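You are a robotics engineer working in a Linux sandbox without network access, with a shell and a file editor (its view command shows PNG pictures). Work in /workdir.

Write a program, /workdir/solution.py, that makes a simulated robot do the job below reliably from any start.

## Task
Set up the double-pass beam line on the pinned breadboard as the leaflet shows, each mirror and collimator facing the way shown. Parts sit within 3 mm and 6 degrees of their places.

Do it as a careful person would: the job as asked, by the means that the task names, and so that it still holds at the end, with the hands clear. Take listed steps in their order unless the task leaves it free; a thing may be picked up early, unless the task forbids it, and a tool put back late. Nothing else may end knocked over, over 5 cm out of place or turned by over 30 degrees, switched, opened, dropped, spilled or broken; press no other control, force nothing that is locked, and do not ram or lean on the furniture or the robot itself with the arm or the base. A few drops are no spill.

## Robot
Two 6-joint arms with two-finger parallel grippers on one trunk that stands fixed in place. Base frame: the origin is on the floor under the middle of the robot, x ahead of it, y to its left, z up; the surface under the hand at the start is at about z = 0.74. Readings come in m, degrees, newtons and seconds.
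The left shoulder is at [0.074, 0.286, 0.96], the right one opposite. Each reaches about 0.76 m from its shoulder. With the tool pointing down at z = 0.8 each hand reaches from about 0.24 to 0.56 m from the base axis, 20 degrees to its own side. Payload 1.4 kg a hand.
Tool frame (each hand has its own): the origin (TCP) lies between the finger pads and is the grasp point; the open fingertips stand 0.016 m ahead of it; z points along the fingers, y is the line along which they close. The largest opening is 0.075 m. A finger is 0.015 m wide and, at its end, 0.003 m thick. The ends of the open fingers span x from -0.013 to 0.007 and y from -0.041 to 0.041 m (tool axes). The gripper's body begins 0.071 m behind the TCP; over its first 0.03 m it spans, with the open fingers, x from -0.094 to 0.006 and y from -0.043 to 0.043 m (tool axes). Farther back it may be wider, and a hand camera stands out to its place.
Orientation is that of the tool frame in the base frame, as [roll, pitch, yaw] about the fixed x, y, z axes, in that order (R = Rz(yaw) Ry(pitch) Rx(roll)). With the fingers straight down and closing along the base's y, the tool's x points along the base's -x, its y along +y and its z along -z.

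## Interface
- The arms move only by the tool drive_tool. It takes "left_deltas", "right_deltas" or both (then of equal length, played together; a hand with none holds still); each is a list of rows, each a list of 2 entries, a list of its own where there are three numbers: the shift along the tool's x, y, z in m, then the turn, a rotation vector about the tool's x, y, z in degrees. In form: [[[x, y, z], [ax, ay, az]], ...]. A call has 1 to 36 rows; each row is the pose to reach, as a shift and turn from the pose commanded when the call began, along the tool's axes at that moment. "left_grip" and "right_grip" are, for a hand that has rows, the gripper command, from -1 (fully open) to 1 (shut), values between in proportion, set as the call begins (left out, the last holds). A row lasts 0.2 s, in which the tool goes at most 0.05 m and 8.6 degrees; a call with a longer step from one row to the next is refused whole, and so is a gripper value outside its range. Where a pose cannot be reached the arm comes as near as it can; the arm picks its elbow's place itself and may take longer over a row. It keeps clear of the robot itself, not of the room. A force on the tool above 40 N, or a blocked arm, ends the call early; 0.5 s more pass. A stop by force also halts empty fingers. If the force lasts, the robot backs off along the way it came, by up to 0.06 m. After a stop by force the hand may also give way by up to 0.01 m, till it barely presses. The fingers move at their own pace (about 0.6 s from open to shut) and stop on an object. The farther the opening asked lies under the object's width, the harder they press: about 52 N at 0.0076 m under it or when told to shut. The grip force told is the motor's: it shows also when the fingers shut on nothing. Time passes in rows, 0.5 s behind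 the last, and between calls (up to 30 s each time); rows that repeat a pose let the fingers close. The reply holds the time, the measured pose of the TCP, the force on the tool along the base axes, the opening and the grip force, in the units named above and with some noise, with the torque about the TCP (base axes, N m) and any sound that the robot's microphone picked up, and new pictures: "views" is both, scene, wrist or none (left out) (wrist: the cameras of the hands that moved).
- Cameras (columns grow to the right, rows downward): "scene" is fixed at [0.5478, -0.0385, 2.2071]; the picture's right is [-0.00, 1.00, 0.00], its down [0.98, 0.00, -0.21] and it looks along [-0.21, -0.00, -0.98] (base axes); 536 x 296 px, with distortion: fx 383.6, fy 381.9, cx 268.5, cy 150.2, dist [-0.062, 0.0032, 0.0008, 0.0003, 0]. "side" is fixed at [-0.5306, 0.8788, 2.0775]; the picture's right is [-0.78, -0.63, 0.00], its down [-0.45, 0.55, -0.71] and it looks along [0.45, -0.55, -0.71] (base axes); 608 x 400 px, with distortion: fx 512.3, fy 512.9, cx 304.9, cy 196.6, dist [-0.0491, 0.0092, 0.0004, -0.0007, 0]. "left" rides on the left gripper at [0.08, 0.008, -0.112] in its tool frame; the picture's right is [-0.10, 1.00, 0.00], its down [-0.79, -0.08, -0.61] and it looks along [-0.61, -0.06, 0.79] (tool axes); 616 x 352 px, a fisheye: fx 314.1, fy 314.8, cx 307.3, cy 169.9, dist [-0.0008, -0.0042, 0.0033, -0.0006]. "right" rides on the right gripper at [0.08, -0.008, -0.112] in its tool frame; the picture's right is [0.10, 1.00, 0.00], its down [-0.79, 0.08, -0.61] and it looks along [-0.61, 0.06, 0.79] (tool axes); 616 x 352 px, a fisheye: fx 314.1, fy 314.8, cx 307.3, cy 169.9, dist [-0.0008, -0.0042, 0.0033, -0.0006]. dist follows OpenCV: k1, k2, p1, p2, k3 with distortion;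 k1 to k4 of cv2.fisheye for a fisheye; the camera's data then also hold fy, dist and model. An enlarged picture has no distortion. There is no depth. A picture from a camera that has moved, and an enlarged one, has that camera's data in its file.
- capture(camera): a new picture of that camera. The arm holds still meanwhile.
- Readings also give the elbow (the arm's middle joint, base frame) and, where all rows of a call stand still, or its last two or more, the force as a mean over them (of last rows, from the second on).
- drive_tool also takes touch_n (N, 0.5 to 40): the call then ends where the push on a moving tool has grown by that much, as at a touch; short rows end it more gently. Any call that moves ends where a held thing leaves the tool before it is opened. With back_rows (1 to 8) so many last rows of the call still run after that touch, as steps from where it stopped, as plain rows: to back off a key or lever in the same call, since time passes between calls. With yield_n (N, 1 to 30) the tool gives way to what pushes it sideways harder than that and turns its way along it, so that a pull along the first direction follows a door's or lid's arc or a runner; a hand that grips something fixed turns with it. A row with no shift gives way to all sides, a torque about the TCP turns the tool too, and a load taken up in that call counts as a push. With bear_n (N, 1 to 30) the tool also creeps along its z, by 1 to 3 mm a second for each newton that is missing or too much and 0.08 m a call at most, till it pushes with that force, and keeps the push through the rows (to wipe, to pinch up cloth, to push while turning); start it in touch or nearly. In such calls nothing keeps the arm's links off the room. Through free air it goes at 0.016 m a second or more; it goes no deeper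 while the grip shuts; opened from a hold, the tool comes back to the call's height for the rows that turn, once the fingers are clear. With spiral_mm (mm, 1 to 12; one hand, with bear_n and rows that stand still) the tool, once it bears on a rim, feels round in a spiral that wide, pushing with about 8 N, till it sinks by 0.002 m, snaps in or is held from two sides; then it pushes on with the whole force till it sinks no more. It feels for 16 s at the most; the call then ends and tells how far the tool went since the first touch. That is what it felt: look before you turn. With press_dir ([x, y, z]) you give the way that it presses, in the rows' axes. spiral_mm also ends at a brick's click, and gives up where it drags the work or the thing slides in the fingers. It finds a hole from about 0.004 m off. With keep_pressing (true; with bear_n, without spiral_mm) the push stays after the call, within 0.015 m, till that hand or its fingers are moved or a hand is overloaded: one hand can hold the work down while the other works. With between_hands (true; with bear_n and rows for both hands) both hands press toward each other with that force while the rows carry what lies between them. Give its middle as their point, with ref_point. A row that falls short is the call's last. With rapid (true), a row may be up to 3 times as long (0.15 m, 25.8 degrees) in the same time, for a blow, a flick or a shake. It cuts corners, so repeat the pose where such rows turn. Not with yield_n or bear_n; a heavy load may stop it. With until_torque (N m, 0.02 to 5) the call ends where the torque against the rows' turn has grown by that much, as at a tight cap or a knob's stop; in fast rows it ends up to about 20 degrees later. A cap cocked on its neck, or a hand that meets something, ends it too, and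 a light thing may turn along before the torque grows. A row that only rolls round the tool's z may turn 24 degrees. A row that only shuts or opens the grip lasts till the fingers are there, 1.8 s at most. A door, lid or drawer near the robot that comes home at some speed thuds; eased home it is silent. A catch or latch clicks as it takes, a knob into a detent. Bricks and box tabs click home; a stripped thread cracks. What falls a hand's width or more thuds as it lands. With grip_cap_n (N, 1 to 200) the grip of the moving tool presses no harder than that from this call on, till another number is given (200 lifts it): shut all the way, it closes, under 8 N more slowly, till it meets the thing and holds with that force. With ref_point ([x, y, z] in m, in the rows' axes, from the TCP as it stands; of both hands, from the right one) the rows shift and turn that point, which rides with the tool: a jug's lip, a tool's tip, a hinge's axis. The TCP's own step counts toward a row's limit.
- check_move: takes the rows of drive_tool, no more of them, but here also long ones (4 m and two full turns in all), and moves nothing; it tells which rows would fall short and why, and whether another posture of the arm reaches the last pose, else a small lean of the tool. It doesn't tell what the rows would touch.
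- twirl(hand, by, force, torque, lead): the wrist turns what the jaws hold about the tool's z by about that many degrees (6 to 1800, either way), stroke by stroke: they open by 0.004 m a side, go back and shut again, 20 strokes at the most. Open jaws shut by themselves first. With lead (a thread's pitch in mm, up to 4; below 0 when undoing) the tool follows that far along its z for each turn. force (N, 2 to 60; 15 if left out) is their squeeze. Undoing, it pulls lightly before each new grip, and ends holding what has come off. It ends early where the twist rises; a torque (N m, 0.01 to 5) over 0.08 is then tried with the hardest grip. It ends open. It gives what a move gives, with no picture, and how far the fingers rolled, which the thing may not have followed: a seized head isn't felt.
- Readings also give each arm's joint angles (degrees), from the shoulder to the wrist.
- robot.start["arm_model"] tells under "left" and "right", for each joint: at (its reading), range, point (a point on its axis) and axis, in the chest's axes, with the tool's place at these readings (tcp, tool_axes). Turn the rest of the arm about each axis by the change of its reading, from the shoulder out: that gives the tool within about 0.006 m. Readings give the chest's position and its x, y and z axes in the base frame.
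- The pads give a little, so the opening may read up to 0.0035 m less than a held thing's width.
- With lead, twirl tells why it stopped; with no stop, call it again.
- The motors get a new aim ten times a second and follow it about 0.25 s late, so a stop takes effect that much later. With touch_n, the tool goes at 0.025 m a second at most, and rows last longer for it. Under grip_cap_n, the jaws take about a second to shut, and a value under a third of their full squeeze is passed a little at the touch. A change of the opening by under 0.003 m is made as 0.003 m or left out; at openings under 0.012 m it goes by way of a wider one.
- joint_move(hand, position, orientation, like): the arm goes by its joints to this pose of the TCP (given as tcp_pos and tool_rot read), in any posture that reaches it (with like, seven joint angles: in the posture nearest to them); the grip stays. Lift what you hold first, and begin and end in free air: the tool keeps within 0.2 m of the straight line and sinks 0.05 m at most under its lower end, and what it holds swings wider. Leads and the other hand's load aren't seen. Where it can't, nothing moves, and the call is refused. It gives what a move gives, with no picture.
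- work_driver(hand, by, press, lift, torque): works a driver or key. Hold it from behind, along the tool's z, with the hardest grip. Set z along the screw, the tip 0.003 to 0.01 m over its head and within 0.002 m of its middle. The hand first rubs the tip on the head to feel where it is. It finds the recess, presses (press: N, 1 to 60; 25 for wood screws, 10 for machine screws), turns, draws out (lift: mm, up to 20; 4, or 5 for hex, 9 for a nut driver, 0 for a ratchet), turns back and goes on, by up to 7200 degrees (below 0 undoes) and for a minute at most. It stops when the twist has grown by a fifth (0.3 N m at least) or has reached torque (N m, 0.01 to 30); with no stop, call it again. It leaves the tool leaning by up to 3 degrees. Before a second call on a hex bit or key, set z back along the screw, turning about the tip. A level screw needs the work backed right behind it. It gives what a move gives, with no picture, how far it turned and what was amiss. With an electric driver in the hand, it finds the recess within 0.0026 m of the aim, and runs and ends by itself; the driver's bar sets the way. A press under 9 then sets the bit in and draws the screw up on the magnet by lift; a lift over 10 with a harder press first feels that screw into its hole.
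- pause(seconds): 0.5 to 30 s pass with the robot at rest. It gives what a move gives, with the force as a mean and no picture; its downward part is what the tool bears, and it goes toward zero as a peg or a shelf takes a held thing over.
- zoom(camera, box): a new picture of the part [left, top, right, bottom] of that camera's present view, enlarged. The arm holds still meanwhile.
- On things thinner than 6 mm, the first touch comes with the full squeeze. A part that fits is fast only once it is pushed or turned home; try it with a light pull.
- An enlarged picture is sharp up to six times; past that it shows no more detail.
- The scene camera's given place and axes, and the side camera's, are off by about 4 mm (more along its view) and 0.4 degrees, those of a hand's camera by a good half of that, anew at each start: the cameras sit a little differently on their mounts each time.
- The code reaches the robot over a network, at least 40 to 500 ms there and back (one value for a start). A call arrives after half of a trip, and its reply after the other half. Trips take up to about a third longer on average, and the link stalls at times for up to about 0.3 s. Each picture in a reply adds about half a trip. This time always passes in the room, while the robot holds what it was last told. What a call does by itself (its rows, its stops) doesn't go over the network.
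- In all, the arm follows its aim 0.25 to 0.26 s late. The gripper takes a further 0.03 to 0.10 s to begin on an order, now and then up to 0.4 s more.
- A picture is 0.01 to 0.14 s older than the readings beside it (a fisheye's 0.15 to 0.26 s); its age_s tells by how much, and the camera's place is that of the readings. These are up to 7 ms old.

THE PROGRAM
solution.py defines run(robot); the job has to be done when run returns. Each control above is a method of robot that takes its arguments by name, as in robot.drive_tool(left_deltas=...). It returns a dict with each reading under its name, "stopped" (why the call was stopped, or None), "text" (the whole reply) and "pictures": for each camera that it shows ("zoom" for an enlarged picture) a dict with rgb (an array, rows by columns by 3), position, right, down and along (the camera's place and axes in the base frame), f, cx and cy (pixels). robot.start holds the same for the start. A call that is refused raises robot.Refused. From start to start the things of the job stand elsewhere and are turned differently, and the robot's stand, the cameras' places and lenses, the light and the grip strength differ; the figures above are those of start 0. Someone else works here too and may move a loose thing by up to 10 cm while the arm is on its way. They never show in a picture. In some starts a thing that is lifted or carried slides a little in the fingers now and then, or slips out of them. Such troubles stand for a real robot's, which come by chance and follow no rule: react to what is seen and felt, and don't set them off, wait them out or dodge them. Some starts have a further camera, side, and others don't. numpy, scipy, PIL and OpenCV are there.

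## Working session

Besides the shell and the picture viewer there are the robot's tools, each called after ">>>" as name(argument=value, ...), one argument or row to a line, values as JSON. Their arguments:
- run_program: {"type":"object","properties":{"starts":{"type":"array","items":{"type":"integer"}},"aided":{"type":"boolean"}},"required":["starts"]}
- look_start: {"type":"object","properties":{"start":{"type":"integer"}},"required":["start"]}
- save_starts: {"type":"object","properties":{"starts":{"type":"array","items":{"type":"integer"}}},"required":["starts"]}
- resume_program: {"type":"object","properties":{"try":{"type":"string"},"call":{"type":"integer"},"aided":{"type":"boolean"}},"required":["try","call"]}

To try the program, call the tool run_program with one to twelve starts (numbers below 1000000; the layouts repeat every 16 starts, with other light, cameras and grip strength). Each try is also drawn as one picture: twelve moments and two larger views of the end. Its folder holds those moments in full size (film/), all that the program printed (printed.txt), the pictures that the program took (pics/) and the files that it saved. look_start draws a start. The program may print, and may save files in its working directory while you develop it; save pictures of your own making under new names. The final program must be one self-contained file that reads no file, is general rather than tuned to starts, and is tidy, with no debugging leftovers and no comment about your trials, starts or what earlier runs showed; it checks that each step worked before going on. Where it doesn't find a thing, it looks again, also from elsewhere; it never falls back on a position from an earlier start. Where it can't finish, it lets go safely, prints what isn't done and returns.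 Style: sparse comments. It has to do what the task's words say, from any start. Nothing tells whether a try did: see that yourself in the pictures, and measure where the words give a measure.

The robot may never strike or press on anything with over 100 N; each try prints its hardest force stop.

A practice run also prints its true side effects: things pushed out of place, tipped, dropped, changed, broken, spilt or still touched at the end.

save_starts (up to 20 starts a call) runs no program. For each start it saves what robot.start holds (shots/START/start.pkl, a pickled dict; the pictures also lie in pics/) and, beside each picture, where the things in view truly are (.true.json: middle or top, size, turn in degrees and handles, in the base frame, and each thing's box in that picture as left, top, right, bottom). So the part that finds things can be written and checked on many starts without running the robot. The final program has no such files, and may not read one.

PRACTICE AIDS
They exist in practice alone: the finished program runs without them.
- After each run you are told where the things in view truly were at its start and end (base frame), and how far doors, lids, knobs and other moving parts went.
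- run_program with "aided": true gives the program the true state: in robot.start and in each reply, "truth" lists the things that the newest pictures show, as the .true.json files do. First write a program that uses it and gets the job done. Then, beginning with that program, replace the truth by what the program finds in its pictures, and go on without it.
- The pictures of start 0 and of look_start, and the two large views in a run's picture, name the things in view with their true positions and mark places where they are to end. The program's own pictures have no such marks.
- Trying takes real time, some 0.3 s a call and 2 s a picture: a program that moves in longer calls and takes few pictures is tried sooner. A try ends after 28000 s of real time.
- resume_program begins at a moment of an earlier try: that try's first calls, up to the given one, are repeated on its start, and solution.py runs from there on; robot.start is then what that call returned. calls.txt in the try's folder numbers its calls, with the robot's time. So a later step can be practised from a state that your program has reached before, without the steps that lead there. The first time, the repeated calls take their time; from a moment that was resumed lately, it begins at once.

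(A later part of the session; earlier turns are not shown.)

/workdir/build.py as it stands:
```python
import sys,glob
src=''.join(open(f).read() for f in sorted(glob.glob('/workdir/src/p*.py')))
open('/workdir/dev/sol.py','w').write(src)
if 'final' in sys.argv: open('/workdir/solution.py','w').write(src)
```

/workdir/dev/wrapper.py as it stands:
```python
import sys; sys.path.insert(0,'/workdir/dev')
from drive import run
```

View /workdir/v.png

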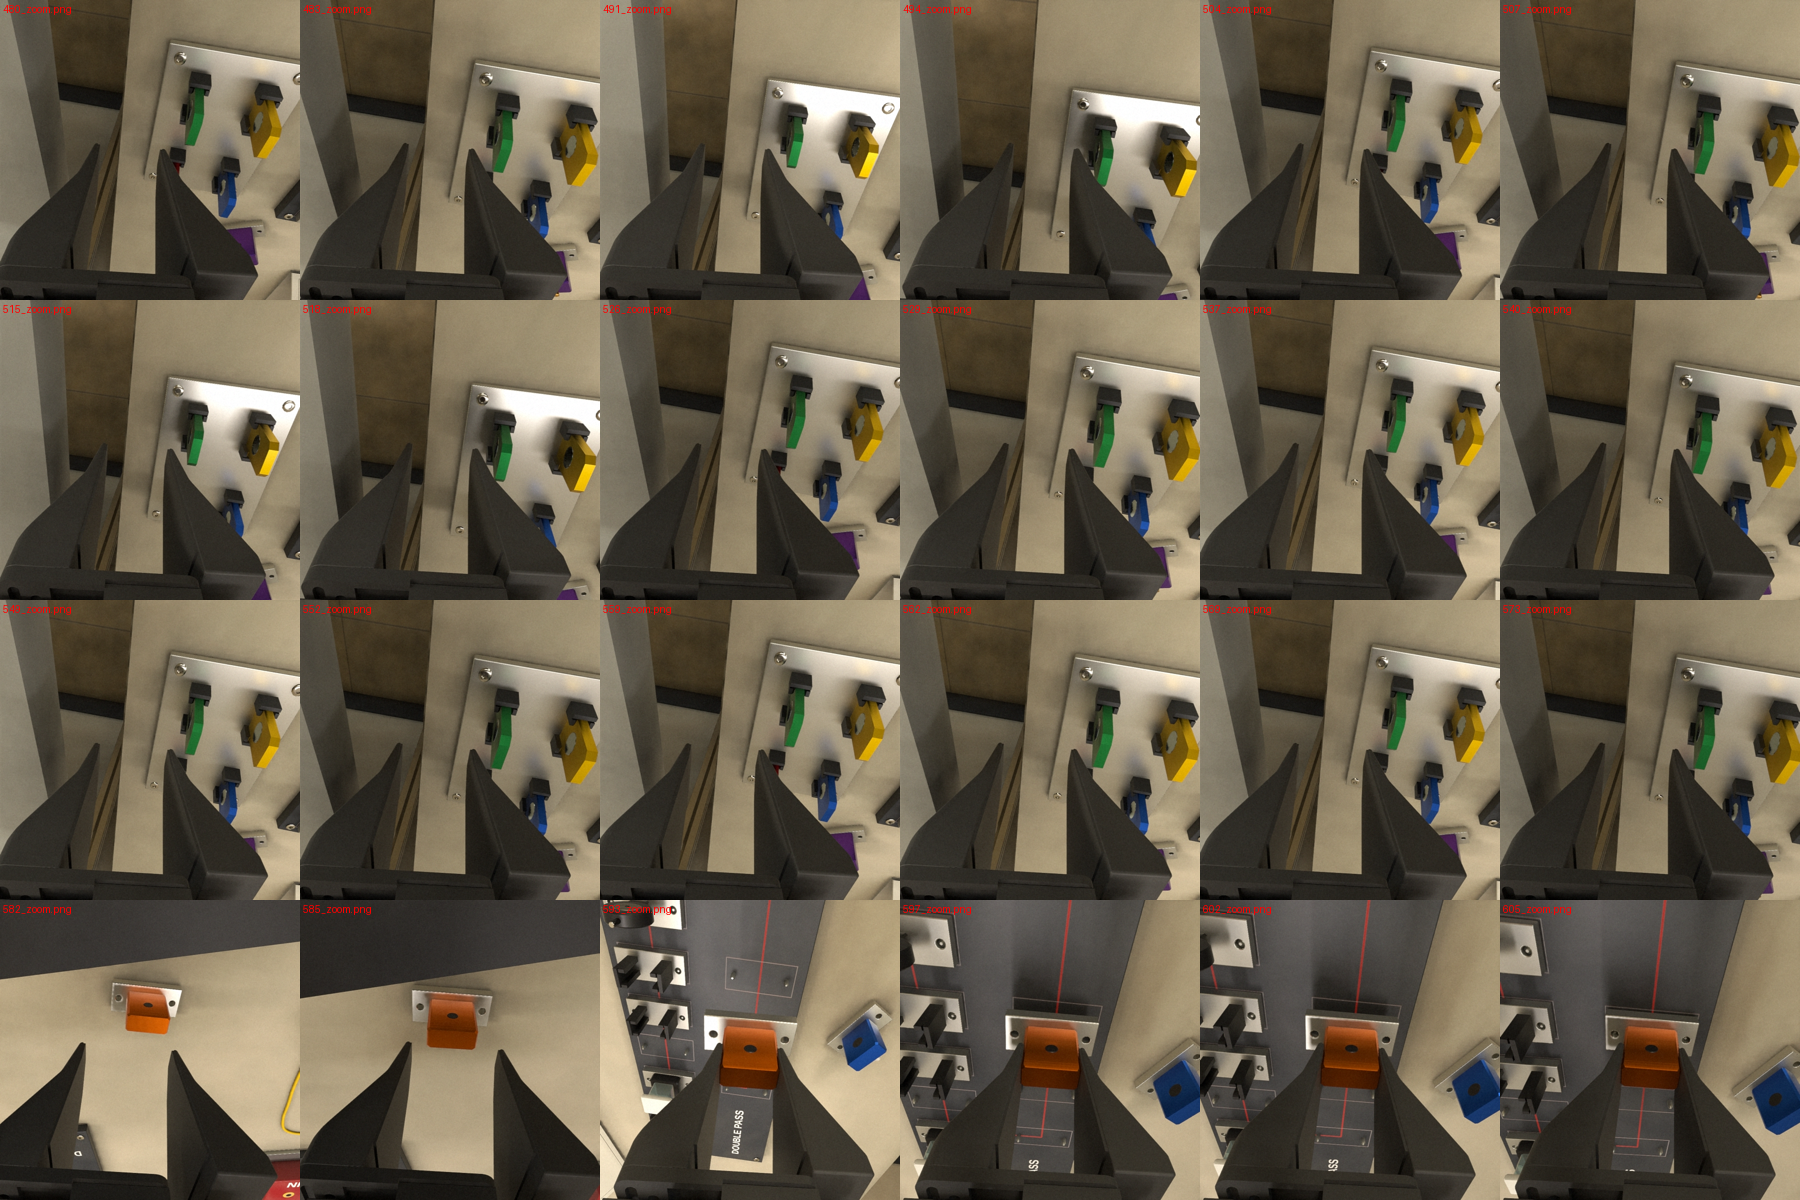

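```bash
cd /workdir; cat src/p5*.py
```

```text
# ---------------------------------------------------------------- planning

CRUISE, HOPELESS = 75.0, 20.0
BOWS = sorted((np.array([0, -a, b, c, 0, 0]) for a in (0, 3, 7, 12, 20, 30) for b in (-12, -5, 0, 8, 20)
               for c in (-10, 0, 12)), key=norm)
ORDER = [range(len(FAR_ROW)), range(len(FAR_ROW), PINNED), range(PINNED, len(STATIONS))]


class Carry(namedtuple('Carry', 'cost arm part grasp width goal station skew', defaults=(None, 0))):
    """With a skew, the fingers come down askew and turn the part as they close."""

    @property
    def target(self):
        return turned(self.part.T, self.skew) @ self.grasp


def cheapest(*carries):
    return min(filter(None, carries), key=lambda carry: carry.cost, default=None)


class Bench:
    """What is known to stand where, and which moves that leaves free."""

    def __init__(self, arms):
        self.arms, self.parts, self.rack, self.mistakes = arms, [], {}, []
        self.leaflet, self.rng = (leaflet_stand(600), shift(150, 0, TABLE)), np.random.default_rng(0)

    def seated(self, station):
        return next((part for part in self.parts if part.station == station), None)

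    def undone(self):
        return [station for k, station in enumerate(STATIONS) if not self.seated(k)]

    def add(self, part, least):
        """Notes a part if it was seen clearly enough, and more clearly than one too many of its kind."""
        if part.score < least or (FIXTURES.distance(part.middle) < 0 and not on_board(part.middle)):
            return False
        if part.name not in self.missing():
            rival = min((other for other in self.parts if other.name == part.name), key=lambda other: other.score)
            if rival.score > part.score or rival.station is not None:
                return False
            self.parts.remove(rival)
        for other in self.mistaken(part):
            part.carries, part.failures = other.carries, other.failures
        self.parts.append(part)
        self.note_slot(part)
        return True

    def strike_off(self, part):
        self.parts.remove(part)
        self.mistakes.append(part)

    def mistaken(self, part):
        """The parts of this kind that were struck off at this place."""
        return [other for other in self.mistakes if part.name == other.name and norm(part.middle - other.middle) < 12]

    def note_slot(self, part, sure=False):
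        if part.with_slot and not on_board(part.middle) and (sure or part.name not in self.rack):
            self.rack[part.name] = shift(*part.T[:2, 3], RACK_FLOOR) @ turn('z', 90)

    def missing(self):
        names = [name for name, _ in STATIONS]
        for part in self.parts:
            names.remove(part.name)
        return sorted(set(names))

    def stances(self, name, point, tipped):
        """How a part may stand or lie near a point."""
        kind, level = KINDS[name], shift(z=2 if on_board(point, 5) else ground(point))
        if name in HOLDER_OF:
            poses = [shift(z=8 if on_board(point) else RACK_FLOOR) @ turn('z', -90)]
        else:
            poses = list(level @ turn('z', np.arange(0, 180 if kind.twofold else 360, 12)))
        if tipped:
            poses += [T for rest in kind.rests for T in level @ turn('z', np.arange(0, 360, 12)) @ rest]
        return poses

    def leanings(self, name, point):
        """A sample of all the ways in which a part may lean on something near a point."""
        poses = np.array([pose(R) for R in Rotation.random(2000, self.rng).as_matrix()])
        poses[:, 2, 3] = ground(point) + 3 - apply_each(poses, KINDS[name].body.corners)[..., 2].min(1)
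        return poses

    def bodies(self, *skipped):
        return [(part.kind.body, part.T) for part in self.parts if part not in skipped] + [
            (RACK_POSTS, T) for T in self.rack.values()]

    def covers(self, *skipped):
        return [(body, T, 1.5) for body, T in self.bodies(*skipped)]

    def gap(self, arm, angles, points):
        """How far the wrist and points of the tool stay from the furniture and the trunk at these joint angles."""
        P, (stand, where) = apply_each(arm.tool(angles), points), self.leaflet
        gaps = [FIXTURES.distance(P), stand.distance(apply(inv(where), P)) - 5,
                TRUNK.distance(apply_each(forward(arm.side, angles), points))]
        wrist = apply_each(arm.stand @ links(arm.side, angles)[3], WRIST_POINTS)
        return np.minimum(np.min(gaps, 0).min(-1), FIXTURES.distance(wrist).min(-1) - 10)

    def hover(self, T, load=NOTHING):
        """How far to rise from a tool pose before moving sideways."""
        return max(CRUISE - apply(T, np.vstack([hand_points(40), load]))[:, 2].min(), 20)

    def spare(self, arm, part, where, grasp, width, skew=0, slack=0):
        """How much wider than the part the hand can open at a grasp; 0 if it does not fit there."""
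        T = turned(where, skew) @ grasp
        q, room = arm.solve(T)
        top = arm.above(q, self.hover(T) + 15)
        if min(room, arm.room(top)) < 3 - slack:
            return 0
        others = [apply(at, body.skin) for body, at in self.bodies(part) if norm(at[:3, 3] - T[:3, 3]) < 220]
        clouds = [(apply(inv(T), np.vstack(others + [NOTHING])), 3.5),
                  (apply(inv(T) @ where, part.kind.body.skin), 1.5)]
        down = -300 * T[2, :3]
        for spare in (32, 24) if skew else (16, 12, 8):
            opening = round(width + spare)
            hand = hand_bodies(opening) + [(CAMERA, np.eye(4))]
            gap = self.gap(arm, np.array([q, top]), hand_points(opening)).min()
            if opening <= 75 and gap > 0.5 - slack and not any(
                    body.blocks(P - at[:3, 3], P - at[:3, 3] + down, margin - slack).any()
                    for body, at in hand for P, margin in clouds):
                return spare
        return 0

    def tightness(self, arm, part, where, grasp, width, skew=0):
        """A cost for little room round the fingers, and for a hand camera that looks from behind the deck."""
        spare = self.spare(arm, part, where, grasp, width, skew)
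        blind = hidden(where[None, :3, 3], (where @ grasp @ arm.eye)[:3, 3] + (0, 0, 50), [arm.deck])[0]
        return max(16 - spare, 0) ** 2 / 80 + 3 * blind if spare else np.inf

    def strain(self, arm, poses):
        """A cost for working at tool poses; infinite out of reach."""
        q, room = arm.solve(poses)
        lean, outward = np.arcsin(-poses[..., 2, 0]) / RAD, 180 - q[..., 1:4].sum(-1)
        cost = ((lean - 10) / 40) ** 2 + 3 * np.maximum(1 - room / 28, 0) ** 2 + np.maximum(outward - 40, 0) / 8
        lowest = (poses[..., 2, :3] @ hand_points(14).T).min(-1) + poses[..., 2, 3]
        return np.where((room > 6) & (poses[..., 2, 2] < -0.45) & (lowest > TABLE - 2), cost, np.inf)

    def usable(self, part, rest, places, skew=0, leaning=False):
        """The grasps for a rest that suit one of these places, each as its cost, the arm and its number."""
        grasps, widths, prices = part.kind.grasps(rest)
        found = []
        for arm, k in product(self.arms, range(len(grasps))):
            poses = np.array(places) @ (part.kind.release(0, grasps[k]) if leaning else np.eye(4))
            strains, cost = self.strain(arm, turned(poses, skew) @ grasps[k]), HOPELESS
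            for i in np.argsort(strains)[:40]:
                if strains[i] < cost:
                    cost = min(cost, strains[i] + self.tightness(arm, part, poses[i], grasps[k], widths[k], skew))
            if cost < HOPELESS:
                found.append((cost + prices[k] + part.dislike(arm, grasps[k]), arm, k))
        return found

    def taken(self, part, station):
        """Whether another loose part is in the way at a station."""
        P = apply(STATIONS[station][1], part.kind.body.skin)
        return any(other.kind.body.distance(apply(inv(other.T), P)).min() < 2
                   for other in self.parts if other is not part and other.station is None)

    def direct(self, part, station):
        """The best carry straight to the station, or None."""
        if part.rest or self.taken(part, station):
            return None
        grasps, widths, prices = part.grasps
        best = None
        for arm, goal in product(self.arms, self.goals(station)):
            costs = prices + 0.5 * self.strain(arm, part.T @ grasps) + self.strain(arm, goal @ grasps)
            for k in np.argsort(costs)[:20]:
                cost, limit = costs[k] + part.dislike(arm, grasps[k]), best.cost if best else np.inf
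                for where in (part.T, goal):
                    if cost < limit:
                        cost += self.tightness(arm, part, where, grasps[k], widths[k])
                if cost < limit:
                    best = Carry(cost, arm, part, grasps[k], widths[k], goal, station)
        return best

    def free_spots(self, part, rest=0):
        """Poses on the open bench or, for a frame, in empty slots, with a cost for each."""
        spots = np.array(list(product(range(-200, 131, 15), range(-310, 341, 15), [TABLE])), float)
        gap = np.minimum(np.maximum(abs(spots[:, 0]) - 79, abs(spots[:, 1]) - 194),
                         self.leaflet[0].distance(apply(inv(self.leaflet[1]), spots)) - 30)
        for body, T in self.bodies(part):
            gap = np.minimum(gap, norm((spots - apply(T, body.centre))[:, :2]) - (45 if body is RACK_POSTS else 25))
        order = np.argsort(-gap)
        spots = thin_out(np.c_[spots, gap][order][gap[order] > 42] * (1, 1, 0, 1e-3), 55)
        ways = turn('z', np.arange(0, 180 if part.kind.twofold and not rest else 360, 22.5)) @ part.kind.rests[rest]
        found = [(shift(x, y, TABLE) @ T, max(65 - gap * 1e3, 0) / 40) for x, y, _, gap in spots for T in ways]
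        if part.name in HOLDER_OF and not rest:
            found = [(T, cost + 5) for T, cost in found]
            found += [(T @ turn('z', yaw), 0) for _, T in self.empty_slots() for yaw in (0, 180)]
        return np.reshape([T for T, _ in found], (-1, 4, 4)), np.array([cost for _, cost in found])

    def slots(self):
        """What can take a frame, and where the frame then stands."""
        return [(part, part.T @ shift(z=8)) for k in HOLDER_OF.values() if (part := self.seated(k))]

    def empty_slots(self):
        frames = [part.T[:3, 3] for part in self.parts if part.name in HOLDER_OF]
        return [(holder, T) for holder, T in self.slots() if all(norm(frame - T[:3, 3]) > 15 for frame in frames)]

    def onward(self, part, station, rest, spots):
        """Lower bounds of the cost of going on from spots, and a function for the true one.
        An upright part goes on to its station, one that lies to where it can be stood up."""
        grasps, widths, _ = part.kind.grasps(rest)
        places = self.free_spots(part)[0] if rest else self.goals(station)
        ways = [(cost + self.strain(arm, spots @ grasps[k]), arm, k)
                for cost, arm, k in self.usable(part, rest, places, leaning=rest > 0)]
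        worst = np.inf if rest else HOPELESS

        def true_cost(i):
            best = worst
            for costs, arm, k in sorted(ways, key=lambda way: way[0][i]):
                if costs[i] < best:
                    best = min(best, costs[i] + self.tightness(arm, part, spots[i], grasps[k], widths[k]))
            return best

        return np.min([np.full(len(spots), worst)] + [costs for costs, *_ in ways], 0), true_cost

    def relay(self, part, station, rest, picks):
        """The best carry by one of these picks to a free spot, where the part is left in that rest; or None."""
        spots, crowding = self.free_spots(part, rest)
        if not picks or not len(spots):
            return None
        grasps, widths, _ = part.grasps
        bounds, true_cost = self.onward(part, station, rest, spots)
        way = norm(spots[:, :2, 3] - part.T[:2, 3]) + norm(spots[:, :2, 3] - STATIONS[station][1][:2, 3])
        goals = {k: spots @ part.kind.release(rest, grasps[k]) if part.rest else spots for _, _, k, _ in picks}
        totals = np.array([0.5 * (cost + self.strain(arm, goals[k] @ grasps[k])) for cost, arm, k, _ in picks])
        totals += bounds + crowding + way / 600 + 3 * (1 + part.carries) * bool(rest)
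        checked = set()
        while np.isfinite(totals.min()) and len(checked) < 1500:
            n, i = np.unravel_index(totals.argmin(), totals.shape)
            _, arm, k, skew = picks[n]
            if i not in checked:
                totals[:, i] += true_cost(i) - bounds[i]
                checked.add(i)
            elif (n, i) not in checked:
                totals[n, i] += self.tightness(arm, part, goals[k][i], grasps[k], widths[k])
                checked.add((n, i))
            else:
                return Carry(totals[n, i], arm, part, grasps[k], widths[k], goals[k][i], None, skew)

    def detour(self, part, station):
        """The first of two or more carries, or None. A part that lies may have to be laid another way first."""
        for skews in ((0,), (15, -15), (30, -30)):
            picks = [(*pick, skew) for skew in skews for pick in self.usable(part, part.rest, [part.T], skew)]
            for rests in ({0, part.rest}, range(1, len(part.kind.rests) if part.rest else 0)):
                if best := cheapest(*(self.relay(part, station, rest, picks) for rest in rests)):
                    return best

    def walled_in(self, part):
        """Whether the part would be hard to get at with the board filled."""
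        ghosts = [Part(*STATIONS[k]) for k in range(PINNED) if not self.seated(k)]
        self.parts += ghosts
        costs = [cost for cost, *_ in self.usable(part, part.rest, [part.T])]
        del self.parts[len(self.parts) - len(ghosts):]
        return min(costs, default=np.inf) > 3.7

    def next_carry(self):
        """First come parts behind the board or loose on it; then the far row, the near row and the frames."""
        loose = [part for part in self.parts if part.station is None and part.carries < 10]
        wanted = [[(part, k) for k in group for part in loose if part.name == STATIONS[k][0] and not self.seated(k)
                   and (k < PINNED or self.seated(HOLDER_OF[part.name]))] for group in ORDER]
        for part, station in dict(wanted[0] + wanted[1]).items():
            if part.middle[0] > 60 and not part.carries and self.walled_in(part):
                if carry := self.detour(part, station):
                    return carry
        astray = [(part, k) for pairs in wanted for part, k in pairs if on_board(part.middle)]
        for pairs in [astray] + wanted:
            carries = [self.direct(*pair) for pair in pairs]
            best = cheapest(*carries)
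            if pairs and pairs is wanted[-1]:
                hardest = max(range(len(pairs)), key=lambda k: carries[k].cost if carries[k] else np.inf)
                best = carries[hardest] or self.detour(*pairs[hardest]) or best
            if best and best.cost > 4 and best.station is not None:
                other = self.detour(best.part, best.station)
                return other if other and other.cost + 1 + best.part.carries < best.cost else best
            if best := best or next(filter(None, (self.detour(*pair) for pair in pairs)), None):
                return best

    def goals(self, station):
        name, T = STATIONS[station]
        return [T, T @ turn('z', 180)] if KINDS[name].twofold else [T]
```

```bash
cd /workdir; cat src/p4b*.py; grep -n "def holds" -A12 src/p3*.py; grep -n "def clamps" -B1 -A6 src/p3*.py; grep -n "def grip" -A16 src/p3*.py
```

```text
# ---------------------------------------------------------------- finding things

def paint_maps(colours):
    """How well colours, relative to the bench's, match each paint."""
    hue, saturation, value = np.moveaxis(cv2.cvtColor(np.float32(colours), cv2.COLOR_RGB2HSV), -1, 0)
    warm = np.clip((saturation - 0.09) / 0.1, 0, 1) * np.clip((value - 0.35) / 0.15, 0, 1)
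    cool = np.clip((saturation - 0.25) / 0.12, 0, 1)
    maps = [(cool if 90 < h < 330 else warm) * np.clip((22 - abs((hue - h + 180) % 360 - 180)) / 10, 0, 1)
            for h in HUES.values()]
    dull = np.clip((0.55 - saturation) / 0.2, 0, 1)
    return np.array(maps + [dull * np.clip((0.78 - value) / 0.25, 0, 1), dull * np.clip((value - 0.25) / 0.2, 0, 1)])


def gradients(image):
    gx, gy = (cv2.Sobel(image, -1, *order, scale=0.125) for order in ((1, 0), (0, 1)))
    xx, yy, xy = (gx * gx).sum(2), (gy * gy).sum(2), (gx * gy).sum(2)
    return np.sqrt(xx + yy), np.arctan2(2 * xy, xx - yy) / 2


def level_doubt(T, *sigmas):
    """A covariance given along the world's axes, in those of the pose."""
    R = np.kron(np.eye(2), T[:3, :3])
    return R.T @ spread(*sigmas) @ R


class Sighting:
    """A part fitted to a view, judged by its edges and paints; facing judges the edges that tell front from back."""

    def __init__(self, view, name, start, doubt, reach, covers=(), kind=None):
        kind, scale = kind or KINDS[name], view.scale(start[:3, 3])
        self.fit = fit = Fit(view, kind.body, start, doubt, narrowing(reach * scale), covers)
        self.name, self.T, self.score, self.facing = name, fit.T, 0.0, 0.0
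        if fit.T[2, 2] < 0.7:
            # A lying part that seems sunk into the top is nearer than it looks.
            corners, ray = apply(fit.T, kind.body.corners), view.eye - fit.T[:3, 3]
            self.T = shift(*ray / ray[2] * max(min(map(ground, corners)) - corners[:, 2].min(), 0)) @ fit.T
        eye = apply(inv(fit.T), view.eye)
        P, paints = kind.seen_spots(eye)
        shown = view.shows(apply(fit.T, P), covers)
        self.hidden = shown.sum() < max(0.25 * len(P), 4)
        if fit.score and shown.sum() > 3:
            P, paints = apply(fit.T, P[shown]), paints[shown]
            match = paint_maps(view.sample(view.pixels(P)[None], view.rgb) / view.white)[paints, 0, range(len(P))]
            paint = min((match[paints == k].sum() + 2) / ((paints == k).sum() + 3) for k in set(paints))
            places, _, sorts = fit.edges
            weights = np.where(sorts == Body.CREASE, 0.4, 1) * np.where(places[:, 2] > 8.5, 1, 0.4)
            share = fit.count / len(kind.body.seen_edges(eye)[0])
            self.score = np.average(fit.support, weights=weights) * min(paint / 0.35, 1) * min(share / 0.35, 1)
            telling = kind.reversed_edges.query(places)[0] > 1
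            self.facing = (fit.support[telling].sum() + 3) / (telling.sum() + 10)


def likelier(expected, other, lead=0.03):
    return other if other.score > expected.score + lead else expected


def recognise(view, point, stances, covers=(), rough=False, span=22):
    """The best sighting of a part near the point, or None; stances tells for each name how it may stand."""
    def fitted(name, T):
        slack = (5, 8, 8) if rough else (3, 4, 4) if on_board(point, 20) or T[2, 2] < 0.9 else (1, 0.5, 0.5)
        return Sighting(view, name, T, level_doubt(T, 3, 3, *slack, 8), 4 if rough else 2.5, covers)

    n, scale, centre = span + 48, view.scale(point), view.pixels(point)
    steps = np.arange(-n, n + 0.1, 0.5) * scale
    grid = centre + np.stack(np.meshgrid(steps, steps), -1)
    patch = view.sample(grid, cv2.GaussianBlur(view.image, (0, 0), max(0.2 * scale, 0.3)))
    strength, angle = gradients(patch)
    strength = np.clip((strength - 1.5 * np.percentile(strength, 30)) / 0.012, 0, 1)
    clues = [cv2.dilate(strength * np.cos(angle - k * np.pi / 8) ** 8, np.ones((5, 5)))[::2, ::2] for k in range(8)]
    clues = np.vstack([clues, paint_maps(view.sample(grid[::2, ::2], view.rgb) / view.white)]) - 0.4
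    behind = view.on_level(grid[::6, ::6], TABLE)
    shown = view.shows(behind.reshape(-1, 3), covers).reshape(behind.shape[:2])
    clues *= cv2.resize(np.float32(shown), clues.shape[1:])
    windows = np.lib.stride_tricks.sliding_window_view(np.float32(clues), (2 * span + 1,) * 2, axis=(1, 2))
    found, count = [], 16 if rough else 3
    for name, poses in stances.items():
        kind, matches = KINDS[name], []
        for T in poses:
            middle = apply(T, kind.body.centre)
            T = shift(*(view.on_level(centre, middle[2]) - middle)) @ T
            eye = apply(inv(T), view.eye)
            P, D, _ = (column[::2] for column in kind.body.seen_edges(eye))
            along = view.pixels(apply(T, P + D)) - view.pixels(apply(T, P))
            Q, paints = kind.seen_spots(eye)
            maps = np.r_[(np.round(np.arctan2(along[:, 0], -along[:, 1]) * 8 / np.pi) % 8).astype(int), paints + 8]
            weights = np.r_[norm(along) / scale, np.where(paints == PAINTS.index('metal'), 0.15, 0.8)]
            u = np.clip((view.pixels(apply(T, np.vstack([P, Q]))) - centre) / scale + 48, 0, 96).round().astype(int)
            merit = np.tensordot(np.float32(weights), windows[maps, u[:, 1], u[:, 0]], 1) / weights.sum() ** 0.5
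            row, column = np.unravel_index(merit.argmax(), merit.shape)
            moved = view.on_level(centre + (np.array([column, row]) - span) * scale, middle[2])
            matches.append((merit.max(), name, shift(*(moved - apply(T, kind.body.centre))) @ T))
        kept = []
        for match in sorted(matches, key=lambda m: -m[0]):
            if len(kept) < count and all(norm(untwist(inv(other[2]) @ match[2])[3:]) > 30 for other in kept):
                kept.append(match)
        found += kept
    found.sort(key=lambda m: -m[0])
    sightings = [fitted(name, T) for merit, name, T in found[:2 * count] if merit > 0.65 * found[0][0] > 0]
    for best in sorted(sightings, key=lambda s: -s.score)[:2 * rough]:
        middle = shift(*KINDS[best.name].body.centre)
        sightings += [fitted(best.name, best.T @ middle @ turn(axis, 180) @ inv(middle)) for axis in 'xz']
    sightings = [s for s in sightings if norm(apply(s.T, KINDS[s.name].body.centre) - point) < 3 * span]
    strength *= cv2.resize(np.float32(shown), strength.shape) > 0.9
    for sighting in sightings:
        body, (inside, drawn) = KINDS[sighting.name].body, np.zeros((2, *strength.shape), np.uint8)
        corners, edges = (((view.pixels(apply(sighting.T, P)) - centre) / scale + n) * 2
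                          for P in (body.corners, body.seen_edges(apply(inv(sighting.T), view.eye))[0]))
        cv2.fillConvexPoly(inside, cv2.convexHull(np.int32(corners)), 1)
        drawn[tuple(np.int32(edges.round().clip(0, len(drawn) - 1)).T[::-1])] = 1
        near = cv2.dilate(inside, np.ones((21, 21))) * strength ** 2
        sighting.explained = (near * (cv2.distanceTransform(1 - drawn, cv2.DIST_L2, 3) < 3.5)).sum() / (near.sum() + 50)
        sighting.merit = sighting.score * sighting.explained ** 0.5
    return max(sightings, key=lambda s: s.merit, default=None)


class Clutter:
    """Where a view shows something on the bench or the board that is not accounted for."""

    def __init__(self, view, covers):
        x, y = np.meshgrid(np.arange(-250, 300, 1.5), np.arange(-358, 400, 1.5), indexing='ij')
        P = np.stack([x, y, 0 * x + TABLE / 2], -1)
        plan = cv2.medianBlur(view.sample(view.pixels(P)), 5)
        edges = cv2.dilate(np.clip(gradients(plan)[0] / 0.015 - 0.6, 0, 1), np.ones((2, 2)))[::2, ::2]
        self.view, self.points, plan = view, P[::2, ::2], plan[::2, ::2]
        outside = np.maximum(abs(x) - 79, abs(y) - 194)[::2, ::2]
        shown = view.shows(self.points.reshape(-1, 3), covers).reshape(outside.shape)
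        board = shown & (outside < -7)
        self.busy = edges * (shown & (outside > 9))
        if board.any():
            self.busy[board] = np.clip(norm(plan[board] - np.median(plan[board], 0)) / 0.1 - 1, 0, 1)
        self.open = view.shows(self.points.reshape(-1, 3), border=25 * view.scale((0, 0, 0))).reshape(outside.shape)
        self.explain(covers)

    def explain(self, covers):
        busy = self.busy > 0
        self.busy[busy] *= self.view.shows(self.points[busy], [(body, T, 6) for body, T, _ in covers])

    def spots(self, least):
        """Yields the middles of what is left, the plainest first."""
        while True:
            density = cv2.GaussianBlur(self.busy, (0, 0), 4.5, borderType=cv2.BORDER_CONSTANT)
            density *= (density >= cv2.dilate(density, np.ones((5, 5)))) & self.open
            if density.max() < least:
                return
            point = self.points[np.unravel_index(density.argmax(), density.shape)]
            self.open &= norm(self.points - point) > 15
            yield self.view.on_level(self.view.pixels(point), TABLE + 15)


def locate_leaflet(view):
    """The pose of the middle of the leaflet's lower edge, from its dark pictures on the white sheet; or None."""
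    y, height = (a.ravel() for a in np.meshgrid(np.arange(-204.0, 205, 8), np.arange(6.0, 125, 7)))
    depth = np.max([[cv2.pointPolygonTest(np.float32(outline), p, True) for p in zip(y, height)]
                    for outline in LEAFLET_PICTURES], 0)
    weights = np.where(depth > 0, -1 / (depth > 0).sum(), 1 / (depth <= 0).sum())
    P = apply(turn('y', LEAFLET_SLOPE), np.c_[0 * y, y, height])
    light = cv2.GaussianBlur(view.image.mean(2), (0, 0), 2 * view.scale((200, 0, 50)))
    best = np.array([200.0, 0, 0])
    for span, step in (((72, 240, 21), (8, 12, 3)), ((10, 15, 4), (2, 3, 1))):
        offsets = np.array(list(product(*[np.arange(-a, a + 1, b) for a, b in zip(span, step)])))
        poses = turn('z', best[2] + offsets[:, 2])
        poses[:, :3, 3] = (best + offsets) * (1, 1, 0) + (0, 0, TABLE)
        contrast = np.concatenate([view.sample(view.pixels(apply_each(some, P)), light) @ weights
                                   for some in np.array_split(poses, 20)])
        best = best + offsets[contrast.argmax()]
    return poses[contrast.argmax()] if contrast.max() > 0.12 else None


295:    def holds(self, width):
296-        return max(width - 4.5, 1.5) < self.opening < width + 2
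297-
298-    def grip(self, opening):
299-        self.send([self.command] * 2, opening)
300-
301-    def look(self, size, point=None):
302-        """An enlarged picture, size px wide, round a point or else ahead of the fingers."""
303-        camera, lens = self.tool() @ self.eye, self.lens
304-        shape = np.array(lens['rgb'].shape[1::-1])
305-        centre = np.array([lens['cx'], 0])
306-        if point is not None:
307-            ray = unit(apply(inv(camera), point))
298:    def grip(self, opening):
299-        self.send([self.command] * 2, opening)
300-
301-    def look(self, size, point=None):
302-        """An enlarged picture, size px wide, round a point or else ahead of the fingers."""
303-        camera, lens = self.tool() @ self.eye, self.lens
304-        shape = np.array(lens['rgb'].shape[1::-1])
305-        centre = np.array([lens['cx'], 0])
306-        if point is not None:
307-            ray = unit(apply(inv(camera), point))
308-            centre = (lens['cx'], lens['cy']) + lens['f'] * np.arccos(ray[2]) * unit(ray[:2])
309-        corner = np.clip(centre - size / 2, 0, shape - size).round().astype(int)
310-        picture = self.robot.zoom(camera=self.name, box=[*corner.tolist(), *(corner + size).tolist()])
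311-        margin = 1.5 + 1.5 * np.sqrt(self.cal_cov[18:21, 18:21].diagonal().max())
312-        return View(picture['pictures']['zoom'], camera, self.covers(margin)[:3] + [self.deck])
313-
314-    @property
```

```bash
cd /workdir; ls dev/DROPS 2>/dev/null; python3 build.py; cp dev/wrapper.py solution.py
```

```text
dev/DROPS
```

>>> run_program(
  starts=[135],
)

```text
start 135: the program ran to its end; ended at 2008 s after 871 calls; force stops 0; side effects: none; picture: runs/033_start135/film.png
truly, at the start (base frame, m): input collimator middle [0.486, 0.159, 0.763], turned -172.0 degrees; isolator middle [0.266, -0.239, 0.762], turned -114.0 degrees; splitter block middle [0.401, 0.23, 0.762], turned 118.0 degrees; modulator middle [0.584, -0.324, 0.766], turned -148.0 degrees; iris mount middle [0.271, 0.034, 0.767], turned 38.0 degrees; end mirror middle [0.381, 0.144, 0.763], turned 63.0 degrees; folding mirror middle [0.246, -0.413, 0.763], turned -160.0 degrees; shutter block middle [0.229, 0.166, 0.763], turned -13.0 degrees; output collimator middle [0.316, -0.152, 0.763], turned -30.0 degrees; slotted holder middle [0.286, -0.037, 0.757], turned 82.0 degrees; slotted holder middle [0.325, 0.258, 0.757], turned 49.0 degrees; slotted holder middle [0.556, 0.224, 0.757], turned -137.0 degrees; slotted holder middle [0.289, -0.315, 0.757], turned 42.0 degrees; half-wave plate middle [0.489, -0.424, 0.77], turned -90.0 degrees; framed lens middle [0.489, -0.376, 0.77], turned -90.0 degrees; quarter-wave plate middle [0.417, -0.376, 0.77], turned -90.0 degrees
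truly, at the end (base frame, m): input collimator middle [0.501, 0.062, 0.775], turned -90.0 degrees; isolator middle [0.501, 0.016, 0.774], turned -90.0 degrees; splitter block middle [0.501, -0.068, 0.774], turned 90.0 degrees; modulator middle [0.501, -0.11, 0.778], turned -90.0 degrees; iris mount middle [0.501, -0.236, 0.779], turned -90.0 degrees; end mirror middle [0.501, -0.28, 0.775], turned -90.0 degrees; folding mirror middle [0.415, -0.064, 0.775], turned -90.0 degrees; shutter block middle [0.415, -0.194, 0.775], turned 90.0 degrees; output collimator middle [0.415, -0.282, 0.775], turned 90.0 degrees; slotted holder middle [0.501, -0.152, 0.769], turned 90.0 degrees; slotted holder middle [0.501, -0.026, 0.769], turned 90.0 degrees; slotted holder middle [0.415, -0.131, 0.769], turned 90.0 degrees; slotted holder middle [0.501, -0.194, 0.769], turned 90.0 degrees; half-wave plate middle [0.501, -0.026, 0.784], turned -89.0 degrees; framed lens middle [0.501, -0.152, 0.784], turned -90.0 degrees; quarter-wave plate middle [0.501, -0.194, 0.784], turned -90.0 degrees
the modulator is not where it was seen
the splitter is not where it was seen
the modulator was not gripped squarely
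the modulator was not gripped squarely
the modulator was not gripped squarely
the modulator was not gripped squarely
the modulator was not gripped squarely
the modulator was not gripped squarely
the modulator was not gripped squarely
the modulator was not gripped squarely
the modulator is not where it was seen
```

```bash
cd /workdir; cp dev/solution_run032.py solution.py; mv dev/DROPS dev/DROPS.off; grep -n "survey\|identify\|VERIFY\|!!\|CARRY" runs/033_start135/log.txt | cut -c1-330 | head -90
```

```text
4:[130 178s]  identify [-50. 331.] ['modulator'] None
5:[132 187s]  identify [-50. 331.] ['modulator'] None
6:[134 196s]  identify [-50. 331.] ['modulator'] None
7:[137 208s]  identify [  66. -259.] ['modulator'] None
8:[139 215s]  identify [  69. -300.] ['modulator'] None
9:[142 229s]  identify [-50. 331.] ['modulator'] None
10:[145 241s]  identify [  66. -259.] ['modulator'] None
11:[147 248s]  identify [  69. -300.] ['modulator'] None
12:[149 255s]  identify [  -8. -336.] ['modulator'] ('modulator', array([ -40., -349.,   39.]), 2, 0.78)
14:[151 260s] !! verify: the modulator is not where it was seen
15:[154 268s]  identify [ -59. -336.] ['modulator'] ('modulator', array([ -64., -348.,   39.]), 3, 0.74)
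17:[156 272s]  VERIFY modulator True
18:[156 272s] survey missing [] [('output', -137, -45, -30, 0.75), ('isolat', -191, -129, 66, 0.71), ('holder', -171, 72, 82, 0.66), ('holder', -168, -205, 42, 0.57), ('foldin', -214, -304, -160, 0.58), ('splitt', 126, -214, 32, 0.75), ('red fr', 31, -314, -90, 0.68), ('blue f', 31, -266, -90, 0.59), ('yellow', -41, -266, -90, 0
20:== CARRY ('holder>5 r c0.4 tilt10/10 w14 room86/58', 'rest', 0, 0, [-171.0, 72.0])
47:== CARRY ('holder>6 r c0.4 tilt10/10 w14 room40/67', 'rest', 0, 0, [-168.0, -205.0])
74:== CARRY ('iris>7 r c0.4 tilt10/10 w7 room75/73', 'rest', 0, 0, [-185.0, 143.0])
101:== CARRY ('input co>0 l c0.5 tilt10/10 w14 room63/38', 'rest', 0, 0, [29.0, 268.0])
128:== CARRY ('holder>2 l c0.5 tilt20/20 w14 room37/28', 'rest', 0, 0, [-131.0, 366.0])
155:== CARRY ('end mirr>8 r c0.7 tilt20/20 w28 room37/28', 'rest', 0, 0, [-76.0, 252.0])
182:== CARRY ('splitter>3 r c1.0 tilt16/15 w24 room29/60', 'rest', 0, 0, [126.0, -214.0])
184:[325 621s] !! perform: the splitter is not where it was seen
185:[369 656s] survey missing [] [('output', -137, -45, -30, 0.75), ('isolat', -191, -129, 66, 0.71), ('foldin', -214, -304, -160, 0.58), ('red fr', 31, -314, -90, 0.68), ('blue f', 31, -266, -90, 0.59), ('yellow', -41, -266, -90, 0.69), ('green ', -41, -314, -90, 0.66), ('shutte', -227, 274, 167, 0.73), ('holder', 98, 332, 43, 
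187:== CARRY ('splitter>3 l c1.5 tilt30/30 w24 room60/23', 'rest', 0, 0, [-56.0, 338.0])
214:== CARRY ('isolator>1 r c1.9 tilt20/20 w28 room22/22', 'rest', 0, 0, [-191.0, -129.0])
245:== CARRY ('modulato>None r c7.5 tilt12/38 w24 room48/34', 'rest', 3, 3, [-57.0, -348.0])
248:== CARRY ('modulato>None r c10.7 tilt8/48 w24 room70/27', 'rest', 3, 3, [-57.0, -351.0])
257:[446 810s] !! perform: the modulator was not gripped squarely
259:== CARRY ('modulato>None r c14.9 tilt8/48 w24 room70/27', 'rest', 3, 3, [-56.0, -352.0])
268:[456 828s] !! perform: the modulator was not gripped squarely
270:== CARRY ('modulato>None r c19.2 tilt8/48 w24 room70/27', 'rest', 3, 3, [-56.0, -352.0])
279:[467 846s] !! perform: the modulator was not gripped squarely
281:== CARRY ('modulato>None r c23.4 tilt8/48 w24 room70/27', 'rest', 3, 3, [-57.0, -352.0])
290:[478 867s] !! perform: the modulator was not gripped squarely
292:== CARRY ('modulato>None r c27.7 tilt9/48 w24 room70/27', 'rest', 3, 3, [-57.0, -352.0])
301:[488 885s] !! perform: the modulator was not gripped squarely
303:== CARRY ('modulato>None r c31.9 tilt9/48 w24 room70/27', 'rest', 3, 3, [-55.0, -352.0])
312:[498 903s] !! perform: the modulator was not gripped squarely
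314:== CARRY ('modulato>None r c36.1 tilt10/43 w24 room59/35', 'rest', 3, 3, [-56.0, -352.0])
323:[508 925s] !! perform: the modulator was not gripped squarely
325:== CARRY ('modulato>None r c40.3 tilt9/43 w24 room57/35', 'rest', 3, 3, [-54.0, -351.0])
328:== CARRY ('modulato>None r c43.7 tilt7/48 w24 room68/27', 'rest', 3, 3, [-54.0, -352.0])
337:[522 954s] !! perform: the modulator was not gripped squarely
339:== CARRY ('shutter>11 r c0.5 tilt5/5 w30 room35/73', 'rest', 0, 0, [-227.0, 274.0])
369:== CARRY ('output c>12 r c0.5 tilt11/10 w30 room63/56', 'rest', 0, 0, [-141.0, -42.0])
396:== CARRY ('folding >9 r c0.6 tilt10/10 w28 room33/33', 'rest', 0, 0, [-210.0, -303.0])
423:== CARRY ('holder>10 l c0.8 tilt25/25 w34 room68/23', 'rest', 0, 0, [98.0, 333.0])
463:== CARRY ('red fram>13 r c0.4 tilt15/15 w6 room85/38', 'rest', 0, 0, [31.0, -314.0])
490:== CARRY ('blue fra>14 r c0.4 tilt10/10 w6 room75/63', 'rest', 0, 0, [31.0, -266.0])
518:== CARRY ('yellow f>15 r c0.4 tilt10/10 w6 room88/67', 'rest', 0, 0, [-41.0, -266.0])
550:== CARRY ('green fr>16 r c0.3 tilt10/10 w6 room86/79', 'rest', 0, 0, [-41.0, -314.0])
578:== CARRY None
607:[791 1495s]  VERIFY modulator True
608:[798 1501s] survey missing [] [('modula', -61, -348, -90, 0.74)]
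610:== CARRY None
639:[816 1544s] !! verify: the modulator is not where it was seen
640:[825 1553s] survey missing [] [('modula', 126, -214, 32, 0.67)]
642:== CARRY ('modulato>4 r c0.5 tilt15/15 w24 room31/74', 'rest', 0, 0, [126.0, -214.0])
669:== CARRY None
```

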